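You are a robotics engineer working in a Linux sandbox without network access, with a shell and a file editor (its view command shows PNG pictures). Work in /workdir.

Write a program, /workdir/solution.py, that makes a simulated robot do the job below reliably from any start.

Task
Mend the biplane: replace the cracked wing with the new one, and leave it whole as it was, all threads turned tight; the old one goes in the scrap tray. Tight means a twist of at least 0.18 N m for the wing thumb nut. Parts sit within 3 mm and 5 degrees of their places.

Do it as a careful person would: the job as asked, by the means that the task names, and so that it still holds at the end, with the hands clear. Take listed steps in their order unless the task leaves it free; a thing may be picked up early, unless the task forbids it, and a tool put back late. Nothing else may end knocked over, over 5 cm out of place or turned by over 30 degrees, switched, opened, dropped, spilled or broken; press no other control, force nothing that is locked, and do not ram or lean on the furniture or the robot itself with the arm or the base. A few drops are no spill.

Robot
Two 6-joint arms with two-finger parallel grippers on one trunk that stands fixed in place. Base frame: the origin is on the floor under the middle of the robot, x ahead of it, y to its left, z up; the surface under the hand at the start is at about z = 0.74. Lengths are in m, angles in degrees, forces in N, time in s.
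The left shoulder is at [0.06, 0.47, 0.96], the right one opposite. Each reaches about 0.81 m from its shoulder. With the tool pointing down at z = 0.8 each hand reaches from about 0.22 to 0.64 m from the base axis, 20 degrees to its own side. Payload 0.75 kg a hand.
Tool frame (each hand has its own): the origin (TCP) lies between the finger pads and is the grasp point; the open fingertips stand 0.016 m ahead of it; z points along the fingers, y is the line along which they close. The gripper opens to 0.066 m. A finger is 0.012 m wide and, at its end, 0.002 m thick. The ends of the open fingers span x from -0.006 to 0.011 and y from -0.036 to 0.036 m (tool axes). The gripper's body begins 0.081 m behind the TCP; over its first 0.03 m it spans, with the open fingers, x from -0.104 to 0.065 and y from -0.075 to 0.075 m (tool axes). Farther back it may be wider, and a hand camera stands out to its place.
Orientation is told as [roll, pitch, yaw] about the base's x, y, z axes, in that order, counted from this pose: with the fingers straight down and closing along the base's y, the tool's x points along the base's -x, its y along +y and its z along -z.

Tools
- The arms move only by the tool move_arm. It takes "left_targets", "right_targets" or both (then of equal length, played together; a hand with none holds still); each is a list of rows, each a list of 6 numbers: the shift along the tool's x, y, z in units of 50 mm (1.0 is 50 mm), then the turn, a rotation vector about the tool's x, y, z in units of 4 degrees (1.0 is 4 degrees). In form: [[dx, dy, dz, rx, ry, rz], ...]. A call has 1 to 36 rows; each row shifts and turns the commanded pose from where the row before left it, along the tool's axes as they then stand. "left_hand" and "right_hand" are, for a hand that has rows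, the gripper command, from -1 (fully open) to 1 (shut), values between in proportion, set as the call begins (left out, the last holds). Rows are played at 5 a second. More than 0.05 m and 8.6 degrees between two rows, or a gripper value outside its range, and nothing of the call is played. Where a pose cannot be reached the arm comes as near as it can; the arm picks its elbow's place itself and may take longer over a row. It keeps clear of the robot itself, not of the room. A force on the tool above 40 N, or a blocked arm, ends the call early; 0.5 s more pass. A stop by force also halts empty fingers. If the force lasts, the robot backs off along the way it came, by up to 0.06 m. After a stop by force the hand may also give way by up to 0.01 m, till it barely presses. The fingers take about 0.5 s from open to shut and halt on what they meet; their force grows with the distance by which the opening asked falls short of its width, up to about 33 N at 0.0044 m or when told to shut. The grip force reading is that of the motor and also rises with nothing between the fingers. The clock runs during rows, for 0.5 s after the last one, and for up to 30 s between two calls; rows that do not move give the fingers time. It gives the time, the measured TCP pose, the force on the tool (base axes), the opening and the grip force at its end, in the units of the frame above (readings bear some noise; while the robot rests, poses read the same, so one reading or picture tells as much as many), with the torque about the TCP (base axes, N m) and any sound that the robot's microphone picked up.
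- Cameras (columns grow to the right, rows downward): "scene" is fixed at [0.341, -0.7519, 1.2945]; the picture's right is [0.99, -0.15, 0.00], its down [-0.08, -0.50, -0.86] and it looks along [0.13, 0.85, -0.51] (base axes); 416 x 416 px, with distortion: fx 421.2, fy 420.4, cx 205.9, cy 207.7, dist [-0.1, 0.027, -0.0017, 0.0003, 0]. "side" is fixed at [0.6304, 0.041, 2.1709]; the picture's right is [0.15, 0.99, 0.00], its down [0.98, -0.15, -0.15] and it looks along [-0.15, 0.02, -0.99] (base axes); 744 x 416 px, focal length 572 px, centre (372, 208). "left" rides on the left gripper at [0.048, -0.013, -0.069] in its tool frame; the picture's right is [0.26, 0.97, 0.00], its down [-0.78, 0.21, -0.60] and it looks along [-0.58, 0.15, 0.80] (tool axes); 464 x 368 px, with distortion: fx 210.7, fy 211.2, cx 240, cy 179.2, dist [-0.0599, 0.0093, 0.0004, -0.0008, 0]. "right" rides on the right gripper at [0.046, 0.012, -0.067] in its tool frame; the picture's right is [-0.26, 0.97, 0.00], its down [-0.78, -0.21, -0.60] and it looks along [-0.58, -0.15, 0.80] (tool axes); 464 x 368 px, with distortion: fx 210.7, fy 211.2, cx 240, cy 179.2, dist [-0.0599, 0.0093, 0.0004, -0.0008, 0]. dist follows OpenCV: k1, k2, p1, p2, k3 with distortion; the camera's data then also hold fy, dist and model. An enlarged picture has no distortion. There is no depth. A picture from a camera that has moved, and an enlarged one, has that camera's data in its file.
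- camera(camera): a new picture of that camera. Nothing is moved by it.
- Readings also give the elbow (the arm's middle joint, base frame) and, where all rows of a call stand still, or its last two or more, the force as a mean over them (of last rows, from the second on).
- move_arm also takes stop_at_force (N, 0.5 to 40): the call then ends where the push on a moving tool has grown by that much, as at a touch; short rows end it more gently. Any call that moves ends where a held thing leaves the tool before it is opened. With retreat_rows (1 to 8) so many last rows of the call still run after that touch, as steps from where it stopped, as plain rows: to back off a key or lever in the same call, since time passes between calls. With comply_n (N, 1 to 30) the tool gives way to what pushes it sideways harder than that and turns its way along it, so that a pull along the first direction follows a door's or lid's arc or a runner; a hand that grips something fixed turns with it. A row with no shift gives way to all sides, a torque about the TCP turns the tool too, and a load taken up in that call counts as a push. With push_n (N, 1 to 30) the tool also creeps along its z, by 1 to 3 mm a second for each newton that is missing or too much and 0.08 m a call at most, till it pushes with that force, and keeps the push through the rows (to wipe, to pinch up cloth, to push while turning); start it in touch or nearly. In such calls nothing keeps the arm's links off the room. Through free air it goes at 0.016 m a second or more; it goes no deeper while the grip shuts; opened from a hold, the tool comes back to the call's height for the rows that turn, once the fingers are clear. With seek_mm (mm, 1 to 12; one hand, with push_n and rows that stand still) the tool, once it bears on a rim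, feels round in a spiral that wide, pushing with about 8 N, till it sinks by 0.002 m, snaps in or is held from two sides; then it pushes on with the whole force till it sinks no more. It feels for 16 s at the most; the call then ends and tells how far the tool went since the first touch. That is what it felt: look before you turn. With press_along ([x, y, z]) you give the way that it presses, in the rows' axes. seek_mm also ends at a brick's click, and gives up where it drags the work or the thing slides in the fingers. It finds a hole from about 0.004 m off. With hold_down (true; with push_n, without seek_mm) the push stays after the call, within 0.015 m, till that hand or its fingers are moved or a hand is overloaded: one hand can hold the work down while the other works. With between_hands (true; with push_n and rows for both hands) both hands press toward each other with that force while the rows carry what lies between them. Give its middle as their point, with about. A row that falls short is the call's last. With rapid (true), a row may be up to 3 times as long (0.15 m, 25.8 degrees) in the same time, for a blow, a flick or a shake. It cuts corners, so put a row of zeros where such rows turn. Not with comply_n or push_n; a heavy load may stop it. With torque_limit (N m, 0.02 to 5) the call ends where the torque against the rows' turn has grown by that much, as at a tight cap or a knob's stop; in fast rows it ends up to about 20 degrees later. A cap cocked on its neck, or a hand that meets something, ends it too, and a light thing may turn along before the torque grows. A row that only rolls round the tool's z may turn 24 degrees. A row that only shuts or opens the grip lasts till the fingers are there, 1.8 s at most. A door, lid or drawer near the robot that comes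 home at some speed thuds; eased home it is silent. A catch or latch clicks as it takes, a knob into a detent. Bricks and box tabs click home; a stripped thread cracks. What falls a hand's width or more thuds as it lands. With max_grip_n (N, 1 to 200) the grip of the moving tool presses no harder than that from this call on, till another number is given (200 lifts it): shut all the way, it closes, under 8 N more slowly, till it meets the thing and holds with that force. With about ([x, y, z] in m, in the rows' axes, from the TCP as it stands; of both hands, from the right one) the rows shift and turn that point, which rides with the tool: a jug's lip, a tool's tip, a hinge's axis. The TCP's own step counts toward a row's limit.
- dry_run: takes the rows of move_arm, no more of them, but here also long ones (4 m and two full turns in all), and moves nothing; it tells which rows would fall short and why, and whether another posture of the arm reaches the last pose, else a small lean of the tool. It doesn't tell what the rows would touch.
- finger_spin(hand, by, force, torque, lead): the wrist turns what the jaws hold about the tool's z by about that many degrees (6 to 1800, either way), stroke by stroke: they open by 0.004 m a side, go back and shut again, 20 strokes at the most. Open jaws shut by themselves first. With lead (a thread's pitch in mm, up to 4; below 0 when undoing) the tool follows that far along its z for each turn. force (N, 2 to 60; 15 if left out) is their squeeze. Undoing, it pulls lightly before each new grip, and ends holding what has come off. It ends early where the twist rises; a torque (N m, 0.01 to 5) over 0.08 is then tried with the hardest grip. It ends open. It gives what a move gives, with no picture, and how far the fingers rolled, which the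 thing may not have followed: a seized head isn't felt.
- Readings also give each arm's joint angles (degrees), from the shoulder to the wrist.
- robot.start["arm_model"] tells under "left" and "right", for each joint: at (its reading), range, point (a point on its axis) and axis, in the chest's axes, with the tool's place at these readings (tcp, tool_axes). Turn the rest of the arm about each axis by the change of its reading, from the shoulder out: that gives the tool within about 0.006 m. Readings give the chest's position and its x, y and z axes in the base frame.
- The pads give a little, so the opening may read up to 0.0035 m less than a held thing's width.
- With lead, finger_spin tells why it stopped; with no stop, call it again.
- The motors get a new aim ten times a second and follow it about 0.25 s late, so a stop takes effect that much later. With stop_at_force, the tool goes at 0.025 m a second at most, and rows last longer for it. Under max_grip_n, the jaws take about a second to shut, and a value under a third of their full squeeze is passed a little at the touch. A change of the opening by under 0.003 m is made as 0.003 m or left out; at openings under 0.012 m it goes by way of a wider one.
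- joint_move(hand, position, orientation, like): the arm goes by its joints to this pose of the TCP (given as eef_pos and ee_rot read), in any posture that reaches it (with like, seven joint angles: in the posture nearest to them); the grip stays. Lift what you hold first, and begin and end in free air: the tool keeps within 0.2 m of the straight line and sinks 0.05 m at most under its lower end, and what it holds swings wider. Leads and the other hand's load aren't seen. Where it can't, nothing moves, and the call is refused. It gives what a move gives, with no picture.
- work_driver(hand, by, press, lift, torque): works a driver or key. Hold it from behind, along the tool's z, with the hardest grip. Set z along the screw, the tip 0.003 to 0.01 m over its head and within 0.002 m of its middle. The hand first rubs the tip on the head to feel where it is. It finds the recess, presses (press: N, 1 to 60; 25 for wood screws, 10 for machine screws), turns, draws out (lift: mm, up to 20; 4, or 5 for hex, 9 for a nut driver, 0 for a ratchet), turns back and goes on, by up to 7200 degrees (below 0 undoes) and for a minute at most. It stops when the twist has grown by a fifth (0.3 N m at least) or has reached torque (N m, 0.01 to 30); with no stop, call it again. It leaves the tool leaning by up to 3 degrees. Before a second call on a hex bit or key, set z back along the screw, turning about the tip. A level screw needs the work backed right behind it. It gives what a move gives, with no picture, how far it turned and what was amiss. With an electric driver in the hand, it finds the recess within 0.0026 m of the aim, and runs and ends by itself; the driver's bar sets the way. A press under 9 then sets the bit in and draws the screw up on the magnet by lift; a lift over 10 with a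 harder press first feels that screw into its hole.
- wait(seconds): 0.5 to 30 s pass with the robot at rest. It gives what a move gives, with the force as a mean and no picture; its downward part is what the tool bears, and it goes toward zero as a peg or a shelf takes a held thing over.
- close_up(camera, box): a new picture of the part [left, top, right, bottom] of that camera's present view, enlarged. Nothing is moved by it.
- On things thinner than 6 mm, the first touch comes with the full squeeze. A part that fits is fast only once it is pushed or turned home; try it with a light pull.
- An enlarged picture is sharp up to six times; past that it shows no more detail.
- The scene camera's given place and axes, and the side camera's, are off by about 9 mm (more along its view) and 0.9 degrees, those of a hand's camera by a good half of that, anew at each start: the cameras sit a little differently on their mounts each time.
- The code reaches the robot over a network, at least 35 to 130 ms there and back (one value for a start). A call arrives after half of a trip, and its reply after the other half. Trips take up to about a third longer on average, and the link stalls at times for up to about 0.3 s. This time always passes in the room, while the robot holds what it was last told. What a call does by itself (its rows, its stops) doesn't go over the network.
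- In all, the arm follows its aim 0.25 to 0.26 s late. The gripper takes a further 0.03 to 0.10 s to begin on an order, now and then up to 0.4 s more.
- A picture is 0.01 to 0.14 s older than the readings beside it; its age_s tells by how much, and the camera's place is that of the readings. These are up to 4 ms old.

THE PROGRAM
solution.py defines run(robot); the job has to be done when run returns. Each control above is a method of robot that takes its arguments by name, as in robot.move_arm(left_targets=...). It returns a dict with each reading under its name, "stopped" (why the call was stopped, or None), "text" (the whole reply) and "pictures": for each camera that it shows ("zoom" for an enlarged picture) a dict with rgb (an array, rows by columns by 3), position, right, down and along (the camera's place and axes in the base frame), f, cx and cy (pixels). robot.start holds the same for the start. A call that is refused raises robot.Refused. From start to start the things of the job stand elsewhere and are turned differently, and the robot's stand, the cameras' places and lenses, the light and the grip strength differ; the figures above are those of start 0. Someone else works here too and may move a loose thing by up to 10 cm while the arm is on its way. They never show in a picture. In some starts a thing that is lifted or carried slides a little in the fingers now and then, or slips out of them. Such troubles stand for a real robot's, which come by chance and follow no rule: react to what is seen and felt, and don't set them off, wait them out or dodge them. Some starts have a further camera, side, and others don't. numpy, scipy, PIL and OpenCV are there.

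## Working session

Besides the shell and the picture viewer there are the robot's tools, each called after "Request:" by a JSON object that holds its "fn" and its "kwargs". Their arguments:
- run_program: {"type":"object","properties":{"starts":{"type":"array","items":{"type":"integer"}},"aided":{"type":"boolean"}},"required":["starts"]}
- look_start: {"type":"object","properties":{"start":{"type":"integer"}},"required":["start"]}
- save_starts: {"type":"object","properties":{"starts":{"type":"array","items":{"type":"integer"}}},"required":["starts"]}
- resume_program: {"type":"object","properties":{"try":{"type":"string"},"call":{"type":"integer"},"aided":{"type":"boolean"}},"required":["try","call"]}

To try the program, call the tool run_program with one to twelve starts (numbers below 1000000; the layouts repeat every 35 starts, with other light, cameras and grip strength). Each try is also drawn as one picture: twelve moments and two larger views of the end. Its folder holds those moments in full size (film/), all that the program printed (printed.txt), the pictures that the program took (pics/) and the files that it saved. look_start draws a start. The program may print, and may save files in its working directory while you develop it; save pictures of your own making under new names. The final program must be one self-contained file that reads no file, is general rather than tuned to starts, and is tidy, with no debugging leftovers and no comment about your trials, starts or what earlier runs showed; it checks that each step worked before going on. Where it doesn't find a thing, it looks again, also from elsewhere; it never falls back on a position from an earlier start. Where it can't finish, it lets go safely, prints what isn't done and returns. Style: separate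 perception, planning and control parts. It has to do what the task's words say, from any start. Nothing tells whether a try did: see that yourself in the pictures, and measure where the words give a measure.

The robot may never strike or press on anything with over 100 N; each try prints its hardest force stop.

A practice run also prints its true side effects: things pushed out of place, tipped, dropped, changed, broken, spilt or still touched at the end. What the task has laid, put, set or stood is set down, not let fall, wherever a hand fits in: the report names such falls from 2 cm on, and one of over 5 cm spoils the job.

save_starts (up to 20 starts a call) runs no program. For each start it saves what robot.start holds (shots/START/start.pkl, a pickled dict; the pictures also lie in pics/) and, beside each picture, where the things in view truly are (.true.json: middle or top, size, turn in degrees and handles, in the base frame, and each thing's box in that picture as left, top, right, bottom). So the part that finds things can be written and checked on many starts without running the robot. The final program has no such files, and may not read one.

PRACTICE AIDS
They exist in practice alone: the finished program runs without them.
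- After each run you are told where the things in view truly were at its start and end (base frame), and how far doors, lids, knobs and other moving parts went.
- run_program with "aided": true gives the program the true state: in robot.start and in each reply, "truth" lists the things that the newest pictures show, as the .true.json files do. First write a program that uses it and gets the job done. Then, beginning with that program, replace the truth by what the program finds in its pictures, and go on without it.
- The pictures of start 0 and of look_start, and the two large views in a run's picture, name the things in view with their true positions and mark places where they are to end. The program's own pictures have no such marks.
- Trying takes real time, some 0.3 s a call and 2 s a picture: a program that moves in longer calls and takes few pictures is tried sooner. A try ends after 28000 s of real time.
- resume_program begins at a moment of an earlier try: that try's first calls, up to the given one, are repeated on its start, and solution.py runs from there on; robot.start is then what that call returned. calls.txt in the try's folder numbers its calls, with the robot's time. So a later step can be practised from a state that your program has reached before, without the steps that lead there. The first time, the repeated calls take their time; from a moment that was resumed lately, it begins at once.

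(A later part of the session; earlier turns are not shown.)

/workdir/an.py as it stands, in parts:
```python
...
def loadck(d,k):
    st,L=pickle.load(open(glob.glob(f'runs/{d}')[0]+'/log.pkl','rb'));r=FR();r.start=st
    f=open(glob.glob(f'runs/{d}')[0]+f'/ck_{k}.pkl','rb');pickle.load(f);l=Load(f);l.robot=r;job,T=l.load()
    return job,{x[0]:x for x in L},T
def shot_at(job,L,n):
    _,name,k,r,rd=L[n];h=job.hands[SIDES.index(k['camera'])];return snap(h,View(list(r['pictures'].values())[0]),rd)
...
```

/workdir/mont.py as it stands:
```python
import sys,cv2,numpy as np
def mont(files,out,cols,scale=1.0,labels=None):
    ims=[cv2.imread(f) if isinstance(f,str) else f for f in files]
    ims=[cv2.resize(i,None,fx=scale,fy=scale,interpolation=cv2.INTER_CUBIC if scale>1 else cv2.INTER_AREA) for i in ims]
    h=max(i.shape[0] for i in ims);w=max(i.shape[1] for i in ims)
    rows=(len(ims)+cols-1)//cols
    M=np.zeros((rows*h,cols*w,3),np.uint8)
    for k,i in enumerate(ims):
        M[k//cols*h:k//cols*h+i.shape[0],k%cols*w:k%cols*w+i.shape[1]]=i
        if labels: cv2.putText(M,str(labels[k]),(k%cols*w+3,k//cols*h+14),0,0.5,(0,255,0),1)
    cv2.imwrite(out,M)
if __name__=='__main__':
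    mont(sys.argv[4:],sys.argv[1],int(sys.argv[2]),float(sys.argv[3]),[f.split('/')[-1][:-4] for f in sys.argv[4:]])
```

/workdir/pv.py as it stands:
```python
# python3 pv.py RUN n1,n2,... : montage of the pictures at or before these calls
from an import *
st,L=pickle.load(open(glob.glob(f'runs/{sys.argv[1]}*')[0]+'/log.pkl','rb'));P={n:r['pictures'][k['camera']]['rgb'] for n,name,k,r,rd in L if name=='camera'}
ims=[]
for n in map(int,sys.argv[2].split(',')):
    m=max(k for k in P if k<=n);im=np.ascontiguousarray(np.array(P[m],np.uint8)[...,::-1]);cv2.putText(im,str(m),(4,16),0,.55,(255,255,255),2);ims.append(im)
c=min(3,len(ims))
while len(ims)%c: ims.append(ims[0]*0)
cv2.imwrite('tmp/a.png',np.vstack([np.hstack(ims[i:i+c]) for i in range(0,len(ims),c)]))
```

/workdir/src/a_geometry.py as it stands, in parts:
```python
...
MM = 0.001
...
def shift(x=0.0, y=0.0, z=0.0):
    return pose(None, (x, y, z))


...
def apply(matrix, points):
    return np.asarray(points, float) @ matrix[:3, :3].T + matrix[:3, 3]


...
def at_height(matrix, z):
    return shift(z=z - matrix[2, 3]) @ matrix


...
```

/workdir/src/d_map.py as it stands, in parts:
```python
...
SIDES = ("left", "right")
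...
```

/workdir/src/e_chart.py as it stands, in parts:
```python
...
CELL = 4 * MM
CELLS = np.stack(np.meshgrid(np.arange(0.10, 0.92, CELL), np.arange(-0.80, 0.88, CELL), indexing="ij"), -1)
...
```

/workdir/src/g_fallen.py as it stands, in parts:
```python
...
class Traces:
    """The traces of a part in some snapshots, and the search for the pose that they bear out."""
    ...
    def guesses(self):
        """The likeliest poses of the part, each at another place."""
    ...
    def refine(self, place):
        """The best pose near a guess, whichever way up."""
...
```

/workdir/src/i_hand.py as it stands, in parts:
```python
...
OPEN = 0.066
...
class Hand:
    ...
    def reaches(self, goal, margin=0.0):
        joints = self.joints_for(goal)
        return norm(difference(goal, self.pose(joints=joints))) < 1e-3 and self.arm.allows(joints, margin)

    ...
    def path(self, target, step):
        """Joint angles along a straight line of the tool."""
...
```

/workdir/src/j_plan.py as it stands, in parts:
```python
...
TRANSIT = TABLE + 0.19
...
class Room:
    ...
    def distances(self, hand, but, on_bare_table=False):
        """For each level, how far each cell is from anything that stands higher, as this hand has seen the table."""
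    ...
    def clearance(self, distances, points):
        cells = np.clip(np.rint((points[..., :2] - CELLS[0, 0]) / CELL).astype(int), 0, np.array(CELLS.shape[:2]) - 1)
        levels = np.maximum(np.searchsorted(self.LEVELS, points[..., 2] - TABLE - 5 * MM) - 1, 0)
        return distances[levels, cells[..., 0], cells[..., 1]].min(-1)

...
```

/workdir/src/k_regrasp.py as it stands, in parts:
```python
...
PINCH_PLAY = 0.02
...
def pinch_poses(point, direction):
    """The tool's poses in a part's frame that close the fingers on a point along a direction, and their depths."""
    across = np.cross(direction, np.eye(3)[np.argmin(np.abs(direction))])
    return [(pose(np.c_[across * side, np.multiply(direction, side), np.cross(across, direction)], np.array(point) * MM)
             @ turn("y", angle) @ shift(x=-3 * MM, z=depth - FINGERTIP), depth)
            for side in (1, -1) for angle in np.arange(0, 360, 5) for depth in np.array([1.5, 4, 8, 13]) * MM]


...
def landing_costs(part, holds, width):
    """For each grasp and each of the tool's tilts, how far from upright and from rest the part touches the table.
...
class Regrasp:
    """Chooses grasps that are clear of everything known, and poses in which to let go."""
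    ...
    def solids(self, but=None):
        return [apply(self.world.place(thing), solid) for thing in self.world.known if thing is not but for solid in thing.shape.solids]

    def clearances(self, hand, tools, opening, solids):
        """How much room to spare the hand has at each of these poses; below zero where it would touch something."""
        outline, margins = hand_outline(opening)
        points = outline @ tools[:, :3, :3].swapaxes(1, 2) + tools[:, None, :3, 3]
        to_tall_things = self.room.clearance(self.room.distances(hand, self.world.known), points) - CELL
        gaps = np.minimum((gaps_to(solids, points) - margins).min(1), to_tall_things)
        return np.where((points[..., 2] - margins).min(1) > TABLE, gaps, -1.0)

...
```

```bash
cd /workdir; grep -n "^1[4-6][0-9] " runs/043_start82/out.txt | head -60; sed -n 150,156p runs/043_start82/calls.txt; cat an.py; python3 pv.py 043_start82 146,147,149,150,152
```

```text
147:140 move left [435.24 154.58 930.  ] [-0.61  0.36  1.51 -0.16 -0.04 -0.09] [-1.7, 1.8, -1.5]
148:141 load cabin 118 0.95 [-0.51 -0.35 -0.36  0.33  0.19  0.29]
149:141 spot cabin [252.  48. 776.] -150 0.036
150:143 ##### DROP cabin [315.9   85.14 928.72]
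151:143 SETBACK the cabin slipped out of the fingers [315.9   85.14 928.72]
152:144 move left [422.81 111.03 930.  ] [-0.68  1.74  0.45  0.15 -0.03  0.01] [2.6, -2.7, 1.4]
153:145 update cracked wing 48 0.62 [-2.02  0.66  1.63  0.26 -0.11  0.83] 1.6
154:145 update biplane 64 0.73 [ 1.9   0.24 -2.15  0.17 -0.52 -0.75] 17.5
155:145 update scrap tray 55 0.9 [-0.44  1.    1.69  0.1   0.05 -0.2 ] 1.1
156:147 move left [255.01 176.75 930.  ] [-0.92  0.77 -0.06 -0.04  0.07 -0.11] [-1.9, 3.6, -1.7]
157:148 update new wing 104 0.88 [ 1.43  1.88  1.71 -0.49  0.01  0.05] 3.1
158:148 update biplane 90 0.88 [ 1.7  -4.79  1.49  0.11 -0.24 -0.4 ] 6.9
159:148 update scrap tray 126 0.92 [-2.98 -2.55  0.57  0.08  0.33  0.03] 16.2
160:150 move left [250.63  -3.41 930.  ] [ 0.2   0.12 -1.81 -0.    0.09 -0.05] [-5.1, 10.8, -1.5]
161:151 update new wing 233 0.72 [-6.71  6.02  4.51 -1.9   0.43 -0.79] 31.8
162:151 update new wing 233 0.72 [-6.7   6.05  4.44 -1.9   0.42 -0.79] 13.8
163:151 update cracked wing 125 0.85 [ 6.38  1.16 -1.49 -1.08 -0.49  0.46] 18.6
164:151 update biplane 68 0.69 [-4.56  0.59 -3.98  1.69 -0.28 -2.91] 9.9
165:151 update scrap tray 31 0.57 [-0.2  -0.77  0.09 -0.17  0.07 -0.15] 1.3
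166:151 update thumb nut 48 0.55 [ 0.74  0.45 -3.26  3.29 -2.23 -6.13] 10.9
167:151 update upper wing 224 0.85 [-0.17 -0.64  0.2   2.23 -0.42 -0.76] 23.2
168:152 refine cabin [0.42 0.4  1.03 0.33 1.   0.29] [-2.95 -2.92 -1.62 -2.39 -2.96 -2.44]
169:152 GUESS cabin centre [301. 111. 752.] yaw -83 tilt 90 match 0.95 truth [[0.308, 0.111, 0.752], -168.0, 90]
170:152 SETBACK the cabin lies where the hands cannot get at it
171:153 move left [408.18 136.95 930.  ] [-0.67  0.77  1.73 -0.19  0.03 -0.2 ] [6.3, -5.9, 0.3]
172:154 update new wing 61 0.83 [-4.25 -0.44  7.57 -0.14 -0.25 -0.41] 6.8
173:154 no sight cracked wing 33 0.0
174:154 update biplane 69 0.84 [ 0.11 -0.15  3.07 -0.65 -0.38 -0.06] 1.5
175:154 update scrap tray 60 0.86 [-0.63 -0.96 -0.3  -0.18  0.35  0.13] 3.7
176:156 move left [240.08 201.9  930.  ] [-0.1   0.59 -0.58  0.43  0.24 -0.25] [-1.0, 2.3, -0.4]
177:157 update new wing 116 0.85 [ 2.77  1.58  1.88 -0.63 -0.07 -0.21] 7.5
178:157 update cracked wing 31 0.62 [ 0.68 -2.46  2.18  1.06 -0.44 -0.89] 5.8
179:157 update biplane 95 0.78 [ 0.92 -3.57  1.49 -0.2   0.52  0.1 ] 5.5
180:157 update scrap tray 126 0.92 [-3.89 -2.32 -0.58 -0.09  0.39 -0.21] 13.1
181:159 move left [236.54  21.73 930.  ] [-0.11  0.03  2.05 -0.08 -0.12  0.32] [1.4, -4.0, 0.0]
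182:160 update new wing 235 0.74 [-6.52  5.39  2.3  -1.78  0.75 -1.09] 27.5
183:160 update new wing 235 0.74 [-6.5   5.4   2.27 -1.78  0.75 -1.09] 13.9
184:160 update cracked wing 99 0.82 [ 4.26 -0.14 -2.75 -0.69 -0.48  0.05] 10.6
185:160 update biplane 47 0.71 [-9.16  0.83 -5.04  1.12  0.6   1.31] 11.5
186:160 update scrap tray 33 0.8 [ 0.48 -3.07 -3.16 -1.01  0.1  -0.09] 0.9
187:160 update thumb nut 48 0.55 [ 2.06  1.24 -3.39  3.85 -3.4   2.93] 11.0
188:160 update upper wing 223 0.85 [-0.23 -0.4  -0.54  1.83 -0.33 -0.9 ] 17.3
189:161 refine cabin [0.4  0.27 1.02 0.29 1.   0.32] [-0.66  1.99  0.14 -2.36 -1.37 -2.32]
190:161 GUESS cabin centre [303. 109. 752.] yaw -81 tilt 90 match 1.0 truth [[0.308, 0.111, 0.752], -168.0, 90]
191:161 SETBACK the cabin lies where the hands cannot get at it
192:162 move left [409.41 134.99 930.  ] [ 0.49 -0.18  1.42 -0.12 -0.06 -0.04] [5.5, -4.3, 0.4]
193:163 update new wing 57 0.71 [-3.36 -0.4   7.09  0.04 -0.51 -0.24] 6.2
194:163 no sight cracked wing 35 0.0
195:163 update biplane 64 0.74 [ 1.14  0.72  1.7  -0.21 -1.   -0.13] 6.4
196:163 update scrap tray 61 0.86 [-0.53 -0.87 -0.15 -0.52  0.39  0.15] 4.0
197:165 move left [241.32 199.97 930.  ] [ 0.58 -0.2   0.36  0.13  0.04 -0.17] [-1.3, 2.1, -1.5]
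198:166 update new wing 117 0.89 [ 2.16  0.85  2.33 -0.93 -0.14  0.04] 7.9
199:166 update biplane 92 0.85 [-0.05 -2.56 -0.15  0.42 -0.04 -0.24] 4.0
200:166 update scrap tray 125 0.92 [-2.28 -1.68  0.43  0.15  0.18 -0.01] 9.5
201:168 move left [237.75  19.79 930.  ] [-0.12  1.03  2.69 -0.18 -0.01 -0.09] [1.4, -3.4, -0.5]
202:169 update new wing 228 0.7 [-6.87  6.1   1.29 -1.57  0.85 -1.11] 26.0
203:169 update new wing 228 0.7 [-6.85  6.11  1.27 -1.57  0.85 -1.11] 12.4
204:169 update cracked wing 114 0.86 [ 5.11 -0.18 -1.99 -0.71 -0.76  0.26] 11.2
205:169 update biplane 45 0.74 [-13.09   0.12  -7.52   0.81   0.42   1.75] 10.6
206:169 update scrap tray 32 0.79 [ 0.59 -2.15 -1.57 -0.76  0.44 -0.24] 1.4
150 258.9 s move_arm
151 258.9 s camera
152 259.3 s close_up
153 274.3 s move_arm
154 274.3 s camera
155 274.6 s close_up
156 278.6 s move_arm
import pickle,sys,glob,os,numpy as np
src=''.join(open(f).read() for f in sorted(glob.glob('src/[a-y]_*.py')))
exec(compile(src,'all','exec'))
np.set_printoptions(precision=3, suppress=True, linewidth=200)
from mont import mont
S6=np.array([1000,1000,1000,57.3,57.3,57.3])
def bgr(v): return v.rgb[...,::-1].astype(np.uint8).copy()
def draw(v,items,k=2,crop=None):
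    im=cv2.resize(bgr(v),None,fx=k,fy=k,interpolation=cv2.INTER_CUBIC)
    for shape,placed,screens in items:
        if screens is not None: v.screens=screens
        E=shape.edges(inverse(placed)[:3,3]);P=apply(placed,E[:,:3]);sh=v.shows(P);px,nm,fo=find_edges(v,E,placed,2,.7);U=v.project(P)
        ok=fo&(abs(((U-px)*nm).sum(1))<.8)
        for u,s,o in zip(U,sh,ok): cv2.circle(im,(int((u[0]+.5)*k),int((u[1]+.5)*k)),1,(255,0,255) if not s else (0,255,0) if o else (0,0,255),-1)
    return im if crop is None else im[crop[1]*k:crop[3]*k,crop[0]*k:crop[2]*k]
def trace(*a):
    if VERBOSE[0]: print(*a)
VERBOSE=[True]
def extra(r): return ''
class FR: pass
def loadrun(d):
    st,L=pickle.load(open(glob.glob(f'runs/{d}')[0]+'/log.pkl','rb')); r=FR(); r.start=st
    T={}
    for x in [st]+[l[3] for l in L]:
        for t in x.get('truth') or []:
            if 'centre' in t: T.setdefault(t['name'],t)
    return Link(r),L,T
def tpose(t): return flat(t['centre'][0], t['centre'][1], t['foot_top_z'][1], t['yaw'])
def pics(L): return [(n,k['camera'],View(r['pictures'][k['camera']]),rd) for n,name,k,r,rd in L if name=='camera']
def snap(h,v,rd):
    h.link.readings=rd;h.link.picture=lambda c,b=None:v;return Snapshot(h)
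import io
class Load(pickle.Unpickler):
    def persistent_load(self,n): return self.robot if n=='robot' else None if n=='none' else globals()[n]
def loadck(d,k):
    st,L=pickle.load(open(glob.glob(f'runs/{d}')[0]+'/log.pkl','rb'));r=FR();r.start=st
    f=open(glob.glob(f'runs/{d}')[0]+f'/ck_{k}.pkl','rb');pickle.load(f);l=Load(f);l.robot=r;job,T=l.load()
    return job,{x[0]:x for x in L},T
def shot_at(job,L,n):
    _,name,k,r,rd=L[n];h=job.hands[SIDES.index(k['camera'])];return snap(h,View(list(r['pictures'].values())[0]),rd)
def probe(*a): pass
```

View /workdir/tmp/a.png

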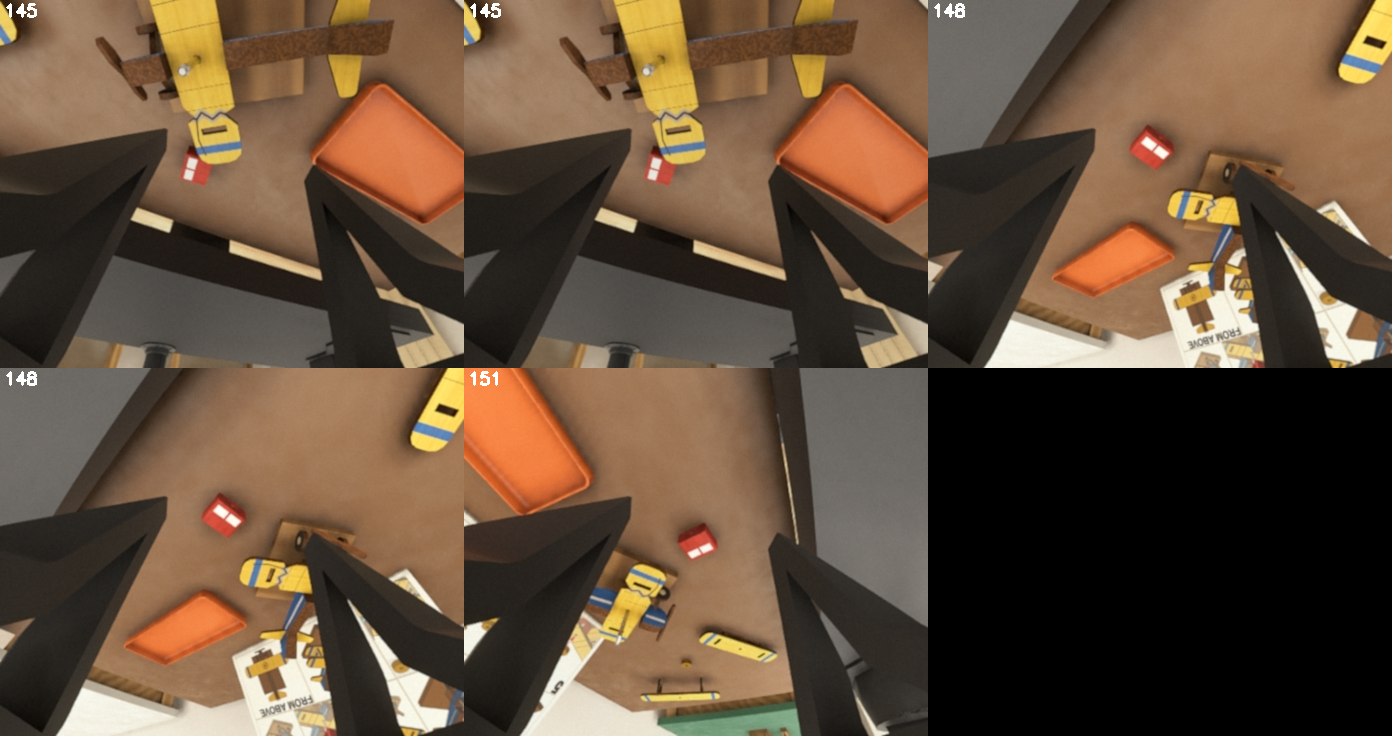

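```bash
cd /workdir; cat > tmp/r2.py <<'E'
import sys,time; sys.path.insert(0,'.')
from an import *
job,L,Tr=loadck('043_start82','g152')
k=job.kit;part=k.cabin
print(part.shape.pinches)
shots=[]
for n in (145,148,151):
    shots.append(shot_at(job,L,n))
T=Traces(part,job.world,shots)
g=T.guesses()[0];p=T.refine(g);print(p)
R=Regrasp(job.room)
for hand in job.hands:
    others, own = R.solids(), [apply(p, solid) for solid in part.shape.solids]
    for point, direction, width in part.shape.pinches:
        holds, depths = map(np.array, zip(*pinch_poses(point, direction)))
        leans = np.degrees(np.arccos(np.clip(-(p @ holds)[:, 2, 2], -1, 1)))
        holds, depths, leans, opening = holds[leans < 56], depths[leans < 56], leans[leans < 56], width * MM + PINCH_PLAY
        if not len(holds): print(hand.side,point,direction,'none');continue
        a=R.clearances(hand, p @ holds, opening, others + own);b=R.clearances(hand, p @ holds @ shift(z=-0.025), opening, others);c=R.clearances(hand, p @ holds @ shift(z=-0.06), OPEN, others)
        g=np.min([a,b,c],0);lc=landing_costs(part, holds, width * MM).min(1)
        ok=(g>0)&(lc<np.inf)
        rr=[[hand.reaches(t,margin=1.5) for t in (at_height(p @ hold @ shift(z=-0.06), TRANSIT), p @ hold @ shift(z=-0.06), p @ hold)] for hold in holds[ok]]
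        print(hand.side,point,direction,len(holds),(a>0).sum(),(b>0).sum(),(c>0).sum(),ok.sum(),np.sum(rr,0),np.all(rr,-1).sum() if len(rr) else 0)
    d=job.room.distances(hand,job.world.known)
    print('tall dist at cabin',job.room.clearance(d,p[None,:3,3]+[0,0,.1]))
    cv2.imwrite(f'tmp/h_{hand.side}.png',cv2.resize((np.clip(job.room.heights[hand],0,.25)*1000).astype(np.uint8),None,fx=3,fy=3,interpolation=0))
a=np.hstack([cv2.imread(f'tmp/h_{s}.png') for s in SIDES]);cv2.imwrite('tmp/a.png',a);print(CELLS[0,0],CELLS[-1,-1],CELL)
E
python3 tmp/r2.py
```

```text
[((0, 0, -18), (0, 1, 0), 45), ((0, 0, -9), (0, 1, 0), 45), ((0, 0, -27), (0, 1, 0), 45), ((6, 0, -18), (0, 1, 0), 45), ((-6, 0, -18), (0, 1, 0), 45), ((0, 0, -18), (1, 0, 0), 24), ((0, 0, -9), (1, 0, 0), 24), ((0, 0, -27), (1, 0, 0), 24), ((0, 12, -18), (1, 0, 0), 24), ((0, -12, -18), (1, 0, 0), 24)]
refine cabin [0.343 0.39  1.08  0.262 0.99  0.092] [-3.023 -3.011 -0.778 -3.095 -1.533 -2.885]
[[ 0.     0.986 -0.168  0.299]
 [-0.     0.168  0.986  0.127]
 [ 1.     0.     0.     0.752]
 [ 0.     0.     0.     1.   ]]
left (0, 0, -18) (0, 1, 0) 184 0 26 176 0 0.0 0
left (0, 0, -9) (0, 1, 0) 184 0 54 172 0 0.0 0
left (0, 0, -27) (0, 1, 0) 184 0 8 176 0 0.0 0
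left (6, 0, -18) (0, 1, 0) 184 0 44 179 0 0.0 0
left (-6, 0, -18) (0, 1, 0) 184 0 3 158 0 0.0 0
left (0, 0, -18) (1, 0, 0) none
left (0, 0, -9) (1, 0, 0) none
left (0, 0, -27) (1, 0, 0) none
left (0, 12, -18) (1, 0, 0) none
left (0, -12, -18) (1, 0, 0) none
tall dist at cabin 0.28800002
right (0, 0, -18) (0, 1, 0) 184 0 26 176 0 0.0 0
right (0, 0, -9) (0, 1, 0) 184 0 54 172 0 0.0 0
right (0, 0, -27) (0, 1, 0) 184 0 8 176 0 0.0 0
right (6, 0, -18) (0, 1, 0) 184 0 44 179 0 0.0 0
right (-6, 0, -18) (0, 1, 0) 184 0 3 158 0 0.0 0
right (0, 0, -18) (1, 0, 0) none
right (0, 0, -9) (1, 0, 0) none
right (0, 0, -27) (1, 0, 0) none
right (0, 12, -18) (1, 0, 0) none
right (0, -12, -18) (1, 0, 0) none
tall dist at cabin 0.2887876
[ 0.1 -0.8] [0.916 0.88 ] 0.004
```

```bash
cd /workdir; cat src/e_chart.py src/f_eyes.py
```

```text
# =============================================================================
# Perception: the table from above, by colour
# =============================================================================

CELL = 4 * MM
CELLS = np.stack(np.meshgrid(np.arange(0.10, 0.92, CELL), np.arange(-0.80, 0.88, CELL), indexing="ij"), -1)
UNSEEN, OTHER, BARE, PALE = 0, 1, 2, 3
PAINTS = {"yellow": 4, "red": 5, "orange": 6}


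def tones(view):
    """Each pixel's hue, saturation and lightness, taking those of the table in the same picture as the measure."""
    red, green, blue = np.moveaxis(view.blurred(0.7), -1, 0)
    hue, saturation = (green - blue) / np.maximum(red - blue, 1), (red - blue) / np.maximum(red, 1)
    brown = (red > 60) & (hue > 0.3) & (hue < 0.54) & (saturation > 0.25) & (saturation < 0.62)
    table = [np.median(tone[brown]) for tone in (hue, saturation, red)] if brown.sum() > 500 else (0.45, 0.42, 125.0)
    return hue - table[0], saturation - table[1], red / table[2]


def classify(view, darkest=0.6):
    """Sort the pixels by their colour."""
    hue, saturation, light = tones(view)
    labels = np.full(hue.shape, OTHER, np.uint8)
    labels[(abs(hue) < 0.055) & (abs(saturation) < 0.12) & (light > 0.55) & (light < 1.4)] = BARE
    labels[(saturation < -0.2) & (light > 0.85)] = PALE
    vivid = (saturation > 0.12) & (light > darkest)
    labels[vivid & (hue > np.clip(0.3 - 0.5 * saturation, 0.1, 0.15))] = PAINTS["yellow"]
    labels[vivid & (hue < -0.22)] = PAINTS["red"]
    labels[vivid & (hue >= -0.22) & (hue < -0.03) & (saturation > 0.18)] = PAINTS["orange"]
    return labels


def morph(mask, operation, size):
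    return cv2.morphologyEx(mask.astype(np.uint8), operation, np.ones((int(size),) * 2, np.uint8)) > 0


def stencil(polygon, yaw, margin=0.0):
    """A polygon, turned and widened, as a kernel of cells about its origin."""
    half = int((np.linalg.norm(polygon, axis=1).max() + 0.03) / CELL)
    corners = polygon @ turn("z", yaw)[:2, :2].T / CELL + half
    fine = np.zeros((4 * (2 * half + 1),) * 2, np.uint8)
    corners = np.rint(4 * corners[:, ::-1] + 1.5).astype(np.int32)
    cv2.fillPoly(fine, [corners], 1)
    if margin:
        cv2.polylines(fine, [corners], True, 1, int(8 * margin / CELL))
    return cv2.resize(fine.astype(np.float32), None, fx=0.25, fy=0.25, interpolation=cv2.INTER_AREA)


class Snapshot:
    """A picture from a hand's camera, or an enlarged part of it, with the posture in which it was taken."""

    def __init__(self, hand, box=None):
        self.hand, self.side, self.joints = hand, hand.side, hand.joints()
        self.fingers = [apply(inverse(hand.mount), solid) for solid in Fingers(hand.reading("width")).solids]
        self.load, self.load_pose = hand.load, hand.load_pose
        self.view = hand.link.picture(hand.side, box)
        self._labels = None

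    def camera(self, errors=None):
        return self.hand.pose(errors, self.joints) @ self.hand.mount

    def own_solids(self):
        """The fingers and what they hold, in the camera's frame."""
        held = self.load.shape.solids if self.load else []
        return self.fingers + [apply(inverse(self.hand.mount) @ self.load_pose, solid) for solid in held]

    def chart(self, z):
        """The colour that shows at each cell of a level plane."""
        if self._labels is None:
            self._labels = classify(self.view)
        camera = self.camera()
        points = apply(inverse(camera), np.dstack([CELLS, np.full(CELLS.shape[:2], z)]))
        near = np.linalg.norm(points, axis=-1) < 2.8 * (camera[2, 3] - z)
        labels = self._labels[self.view.indices(self.view.project(points[near]))]
        chart = np.full(near.shape, UNSEEN, np.uint8)
        chart[near] = np.where(self.view.shows(points[near]), labels, UNSEEN)
        return chart


def find_patches(chart, shape, count=2):
    """Where the shape's patch of paint stands out from its surroundings: score, x, y and yaw of the best places."""
    painted = chart == PAINTS[shape.paint]
    inside = np.where(painted, 1.0, np.where(chart == UNSEEN, 0.0, -0.6)).astype(np.float32)
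    around = np.select([painted | (chart == PALE), chart == BARE, chart == OTHER], [-1.0, 1.0, 0.5]).astype(np.float32)
    yaws, scores = np.arange(0.0, shape.symmetry, 6.0), []
    for yaw in yaws:
        body = stencil(shape.patch, yaw)
        ring = stencil(shape.patch, yaw, 12 * MM) - stencil(shape.patch, yaw, 3 * MM)
        fill = cv2.filter2D(inside, -1, body / body.sum(), borderType=cv2.BORDER_CONSTANT)
        frame = cv2.filter2D(around, -1, ring / ring.sum(), borderType=cv2.BORDER_CONSTANT)
        scores.append(np.where(fill > 0.25, fill + frame, 0.0))
    best, best_yaw = np.max(scores, 0), yaws[np.argmax(scores, 0)]
    found = []
    while len(found) < count and best.max() > 0.6:
        cell = np.unravel_index(np.argmax(best), best.shape)
        found.append((float(best[cell]), *CELLS[cell], best_yaw[cell]))
        best[np.linalg.norm(CELLS - CELLS[cell], axis=-1) < 0.05] = 0
    return found


def chart_heights(charts):
    """A rough height above the table for each cell: none where it shows bare, much where something pale stands."""
    charts = np.array(charts)
    bare = (charts == BARE).sum(0) > 0.45 * (charts != UNSEEN).sum(0)
    bare = morph(morph(bare, cv2.MORPH_CLOSE, 3), cv2.MORPH_OPEN, 7)
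    pale = morph(morph((charts == PALE).any(0) & ~bare, cv2.MORPH_OPEN, 3), cv2.MORPH_CLOSE, 21)
    return np.where(pale, 0.3, np.where(bare, 0.0, 0.03)).astype(np.float32)


# =============================================================================
# Perception: finding the things in snapshots
# =============================================================================

FREE_SPREAD = [0.02] * 3 + [0.08] * 3
HELD_SPREAD = [0.004, 0.002, 0.004, 0.015, 0.03, 0.1]
SLID_SPREAD = [0.01, 0.003, 0.01, 0.1, 0.1, 0.1]


class Eyes:
    """Keeps the map in step with what the hands' cameras show."""

    def __init__(self, kit, world):
        self.kit, self.world = kit, world

    def screen(self, shot, but=()):
        """Mark what the hand and the known things hide in a snapshot."""
        others = [apply(self.world.seen_in(shot, thing), solid)
                  for thing in self.world.known if thing not in but for solid in thing.shape.solids]
        shot.view.screen_off(shot.own_solids() + others)

    def fit_near(self, shot, shape, guess, radius):
        """The fit of a shape that lies within `radius` of a guess."""
        if radius > 5 * MM:
            step = max(radius / 8, 2 * MM)
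            guess = search_edges(shot.view, shape, guess, grid(radius, step, (-2 * step, 0, 2 * step)), np.arange(-8, 9, 2), step)
        guess = search_edges(shot.view, shape, guess, grid(3 * MM, MM), shape.fine_yaws(), 1.5 * MM)
        return fit_edges(shot.view, shape, guess, FREE_SPREAD, reaches=(6, 4, 2.5, 2, 2))

    def take_in(self, shot, thing, fit):
        if thing.shape.symmetry < 90:
            self.world.loosen(thing, 0.0, thing.shape.symmetry)
        if self.world.update(shot, thing, fit, most_surprise=25):
            return True
        self.world.loosen(thing.carrier or thing, 0.02, 10.0)
        self.world.loosen(thing, 0.0, 2.0)
        return self.world.update(shot, thing, fit, most_surprise=60)

    def sight(self, shot, thing):
        """Measure a thing that is about where the map has it; tells whether it was there, and lies as it did."""
        self.screen(shot, but=[thing])
        guess = self.world.seen_in(shot, thing)
        if len(shown_edges(shot.view, thing.shape, guess)) < 30:
            return False
        for radius in (0.0, 0.016):
            fit = self.fit_near(shot, thing.shape, guess, radius)
            if fit.good:
                return self.take_in(shot, thing, fit)
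        trace("no sight", thing.name, fit.matched, round(fit.share, 2))  #DEV
        return False

    def rise_of(self, shot, thing):
        """How far a thing is above its level; None if too little of it shows."""
        self.screen(shot, but=[thing])
        fit = self.fit_near(shot, thing.shape, self.world.seen_in(shot, thing), 0.0)
        trace("rise of", thing.name, fit.matched, ((shot.camera() @ fit.placed)[2, 3] - thing.level) * 1000)  #DEV
        return (shot.camera() @ fit.placed)[2, 3] - thing.level if fit.matched >= 30 else None

    def top_wing(self):
        wings = [wing for wing in self.kit.wings if wing.carrier]
        return wings[-1] if wings else None

    def sight_plane(self, shot):
        nut = self.kit.nut
        free_nut = nut if nut.carrier and nut is not shot.load else None
        return any([self.sight(shot, thing) for thing in (self.top_wing(), self.kit.plane, free_nut) if thing])

    def sight_any(self, shot, thing):
        """Measure a thing; a mounted part goes by the plane."""
        if thing is self.kit.plane or thing.carrier:
            return self.sight_plane(shot)
        return self.sight(shot, thing)

    def sight_load(self, shot):
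        """Measure how the held part sits in the fingers; tells whether that could be seen."""
        hand, view = shot.hand, shot.view
        shape, prior = hand.load.shape, inverse(hand.mount) @ hand.load_pose
        view.screen_off(shot.fingers)
        slides = np.array([(x, 0, z) for x in np.arange(-10, 10.5, 1.25) for z in np.arange(-12, 6.5, 1.5)]) * MM
        trials = [(np.zeros((1, 3)), 0, 0, HELD_SPREAD)] + [(slides, pitch, 0, HELD_SPREAD) for pitch in (0, 4, -4, 8, -8, 14, -14)]
        trials += [(slides, pitch, roll, SLID_SPREAD) for pitch in (0, 12, -12) for roll in (10, -10)]
        for shifts, pitch, roll, spread in trials:
            tipped = prior @ turn("x", roll) @ turn("y", pitch)
            guess = search_edges(view, shape, tipped, shifts, shape.fine_yaws(), 1.5 * MM)
            fit = fit_edges(view, shape, guess, spread, tipped, reaches=(6, 4, 2.5, 2, 2))
            if fit.good:
                trace("load", hand.load.name, fit.matched, round(fit.share, 2), to_vector(inverse(prior) @ fit.placed) * S6)  #DEV
                hand.load_pose = shot.load_pose = hand.mount @ fit.placed
                return True
        trace("no load sight", hand.load.name, fit.matched, round(fit.share, 2))  #DEV
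        return False

    def group(self, thing):
        """The loose thing that this is or is mounted on, all that moves with it, and what marks it from afar."""
        root = thing.carrier or thing
        if root is self.kit.plane:
            return root, [root] + self.kit.mounted(), self.top_wing() or root
        return root, [root], root

    def guesses(self, shots, thing):
        """The places of a level thing that its colour suggests, the likeliest first."""
        _, group, mark = self.group(thing)
        found = []
        for shot in shots:
            self.screen(shot, but=group)
            found += find_patches(shot.chart(mark.level + mark.shape.patch_height), mark.shape)
        return [flat(x, y, mark.level, yaw) for _, x, y, yaw in sorted(found, reverse=True)]

    def best_fit(self, shot, shape, place, radius):
        """The fit of a shape near a pose, either way round."""
        flips = (0, 180) if shape.symmetry == 360 else (0,)
        starts = [inverse(shot.camera()) @ place @ turn("z", flip) for flip in flips]
        return max((self.fit_near(shot, shape, start, radius) for start in starts), key=lambda fit: fit.share)

    def is_another(self, place, mark):
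        """Whether something of the same colour is known to be at this very place."""
        others = [thing for thing in self.world.known if thing is not mark and thing.shape.paint == mark.shape.paint]
        return any(norm(self.world.place(thing)[:3, 3] - place[:3, 3]) < 6 * MM for thing in others if thing is not self.kit.plane)

    def locate(self, shot, thing):
        """Find a level thing anywhere in a snapshot and enter it in the map; tells whether it was found."""
        root, group, mark = self.group(thing)
        before, was_known = self.world.place(root), root in self.world.known
        for guess in self.guesses([shot], thing):
            self.screen(shot, but=group)
            fit = self.best_fit(shot, mark.shape, guess, 0.016)
            place = shot.camera() @ fit.placed
            trace("guess", mark.name, guess[:3, 3] * 1000, fit.matched, round(fit.share, 2))  #DEV
            if not fit.good or self.is_another(place, mark):
                continue
            if mark is not root:
                place = self.facing(shot, fit.placed) @ inverse(self.world.offset(mark))
            self.world.put(root, place, 0.1, 30.0)
            fit.placed = fit.placed @ turn("z", nearest_turn(self.world.seen_in(shot, mark), fit.placed, mark.shape.symmetry))
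            if self.world.update(shot, mark, fit, most_surprise=60):
                return True
            self.world.put(root, before)
            if not was_known:
                self.world.forget(root)
        return False

    def on_stud(self, place):
        """Whether a part with this pose has the stud through its hole."""
        return norm(place[:2, 3] - self.world.place(self.kit.plane)[:2, 3]) < 6 * MM

    def enter_if_level(self, shots, part, guess):
        """Enter a part near a guess if it lies level and the right way up, loose or on the stud; tells whether it does."""
        if guess[2, 2] < 0.9:
            return False
        places = []
        for shot in shots:
            self.screen(shot)
            fit = self.best_fit(shot, part.shape, flat(*guess[:3, 3], yaw_of(guess)), 6 * MM)
            places += [shot.camera() @ fit.placed] * bool(fit.good)
        if not places:
            return False
        place = places[0] @ turn("z", nearest_turn(self.world.place(part), places[0], part.shape.symmetry))
        on_stud, plane = self.on_stud(place), self.world.place(self.kit.plane)
        levels = [floor + part.height for floor in part.floors if floor < TRAY_RIM]
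        levels = [part.seat] + [part.gate] * (part is self.kit.nut) if on_stud else levels
        height, tilt = np.median([(other[2, 3], tilt_of(other)) for other in places], 0)
        level = min(levels, key=lambda z: abs(z - height))
        trace("level?", part.name, len(places), place[:3, 3] * 1000, round(height * 1000, 1), round(tilt, 1), "on stud", on_stud)  #DEV
        if tilt > (4.0 if part in self.kit.wings else 10.0) or abs(level - height) > (3.5 * MM if on_stud else 5 * MM):
            return False
        part.level, part.carrier = level, self.kit.plane if on_stud else None
        if on_stud:
            self.world.put(part, turn("z", yaw_of(inverse(plane) @ place)), 0.3 * MM, 5.0)
        else:
            self.world.put(part, place, 0.005, 5.0)
        return True

    def facing(self, shot, wing):
        """The pose of a mounted wing, turned so that its y points to the plane's tail."""
        plane, drop = self.kit.plane, shift(z=self.kit.plane.level - self.top_wing().level)
        shot.view.screen_off(shot.own_solids() + [apply(wing, solid) for solid in self.top_wing().shape.solids])
        options = [wing @ turn("z", flip) for flip in (0, 180)]
        fits = [self.fit_near(shot, plane.shape, option @ drop, 0.0) for option in options]
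        trace("facing", [(f.matched, round(f.share, 2)) for f in fits])  #DEV
        return shot.camera() @ options[int(np.argmax([fit.matched * (fit.share + 0.1) for fit in fits]))]

    def table_heights(self, shots):
        for shot in shots:
            self.screen(shot)
        return chart_heights([shot.chart(TABLE) for shot in shots])


def nearest_turn(wanted, actual, symmetry):
    """The multiple of `symmetry` by which to turn a pose about its z so that it comes nearest to another."""
    twist = yaw_of(inverse(actual) @ wanted)
    return twist - wrap(twist, symmetry)
```

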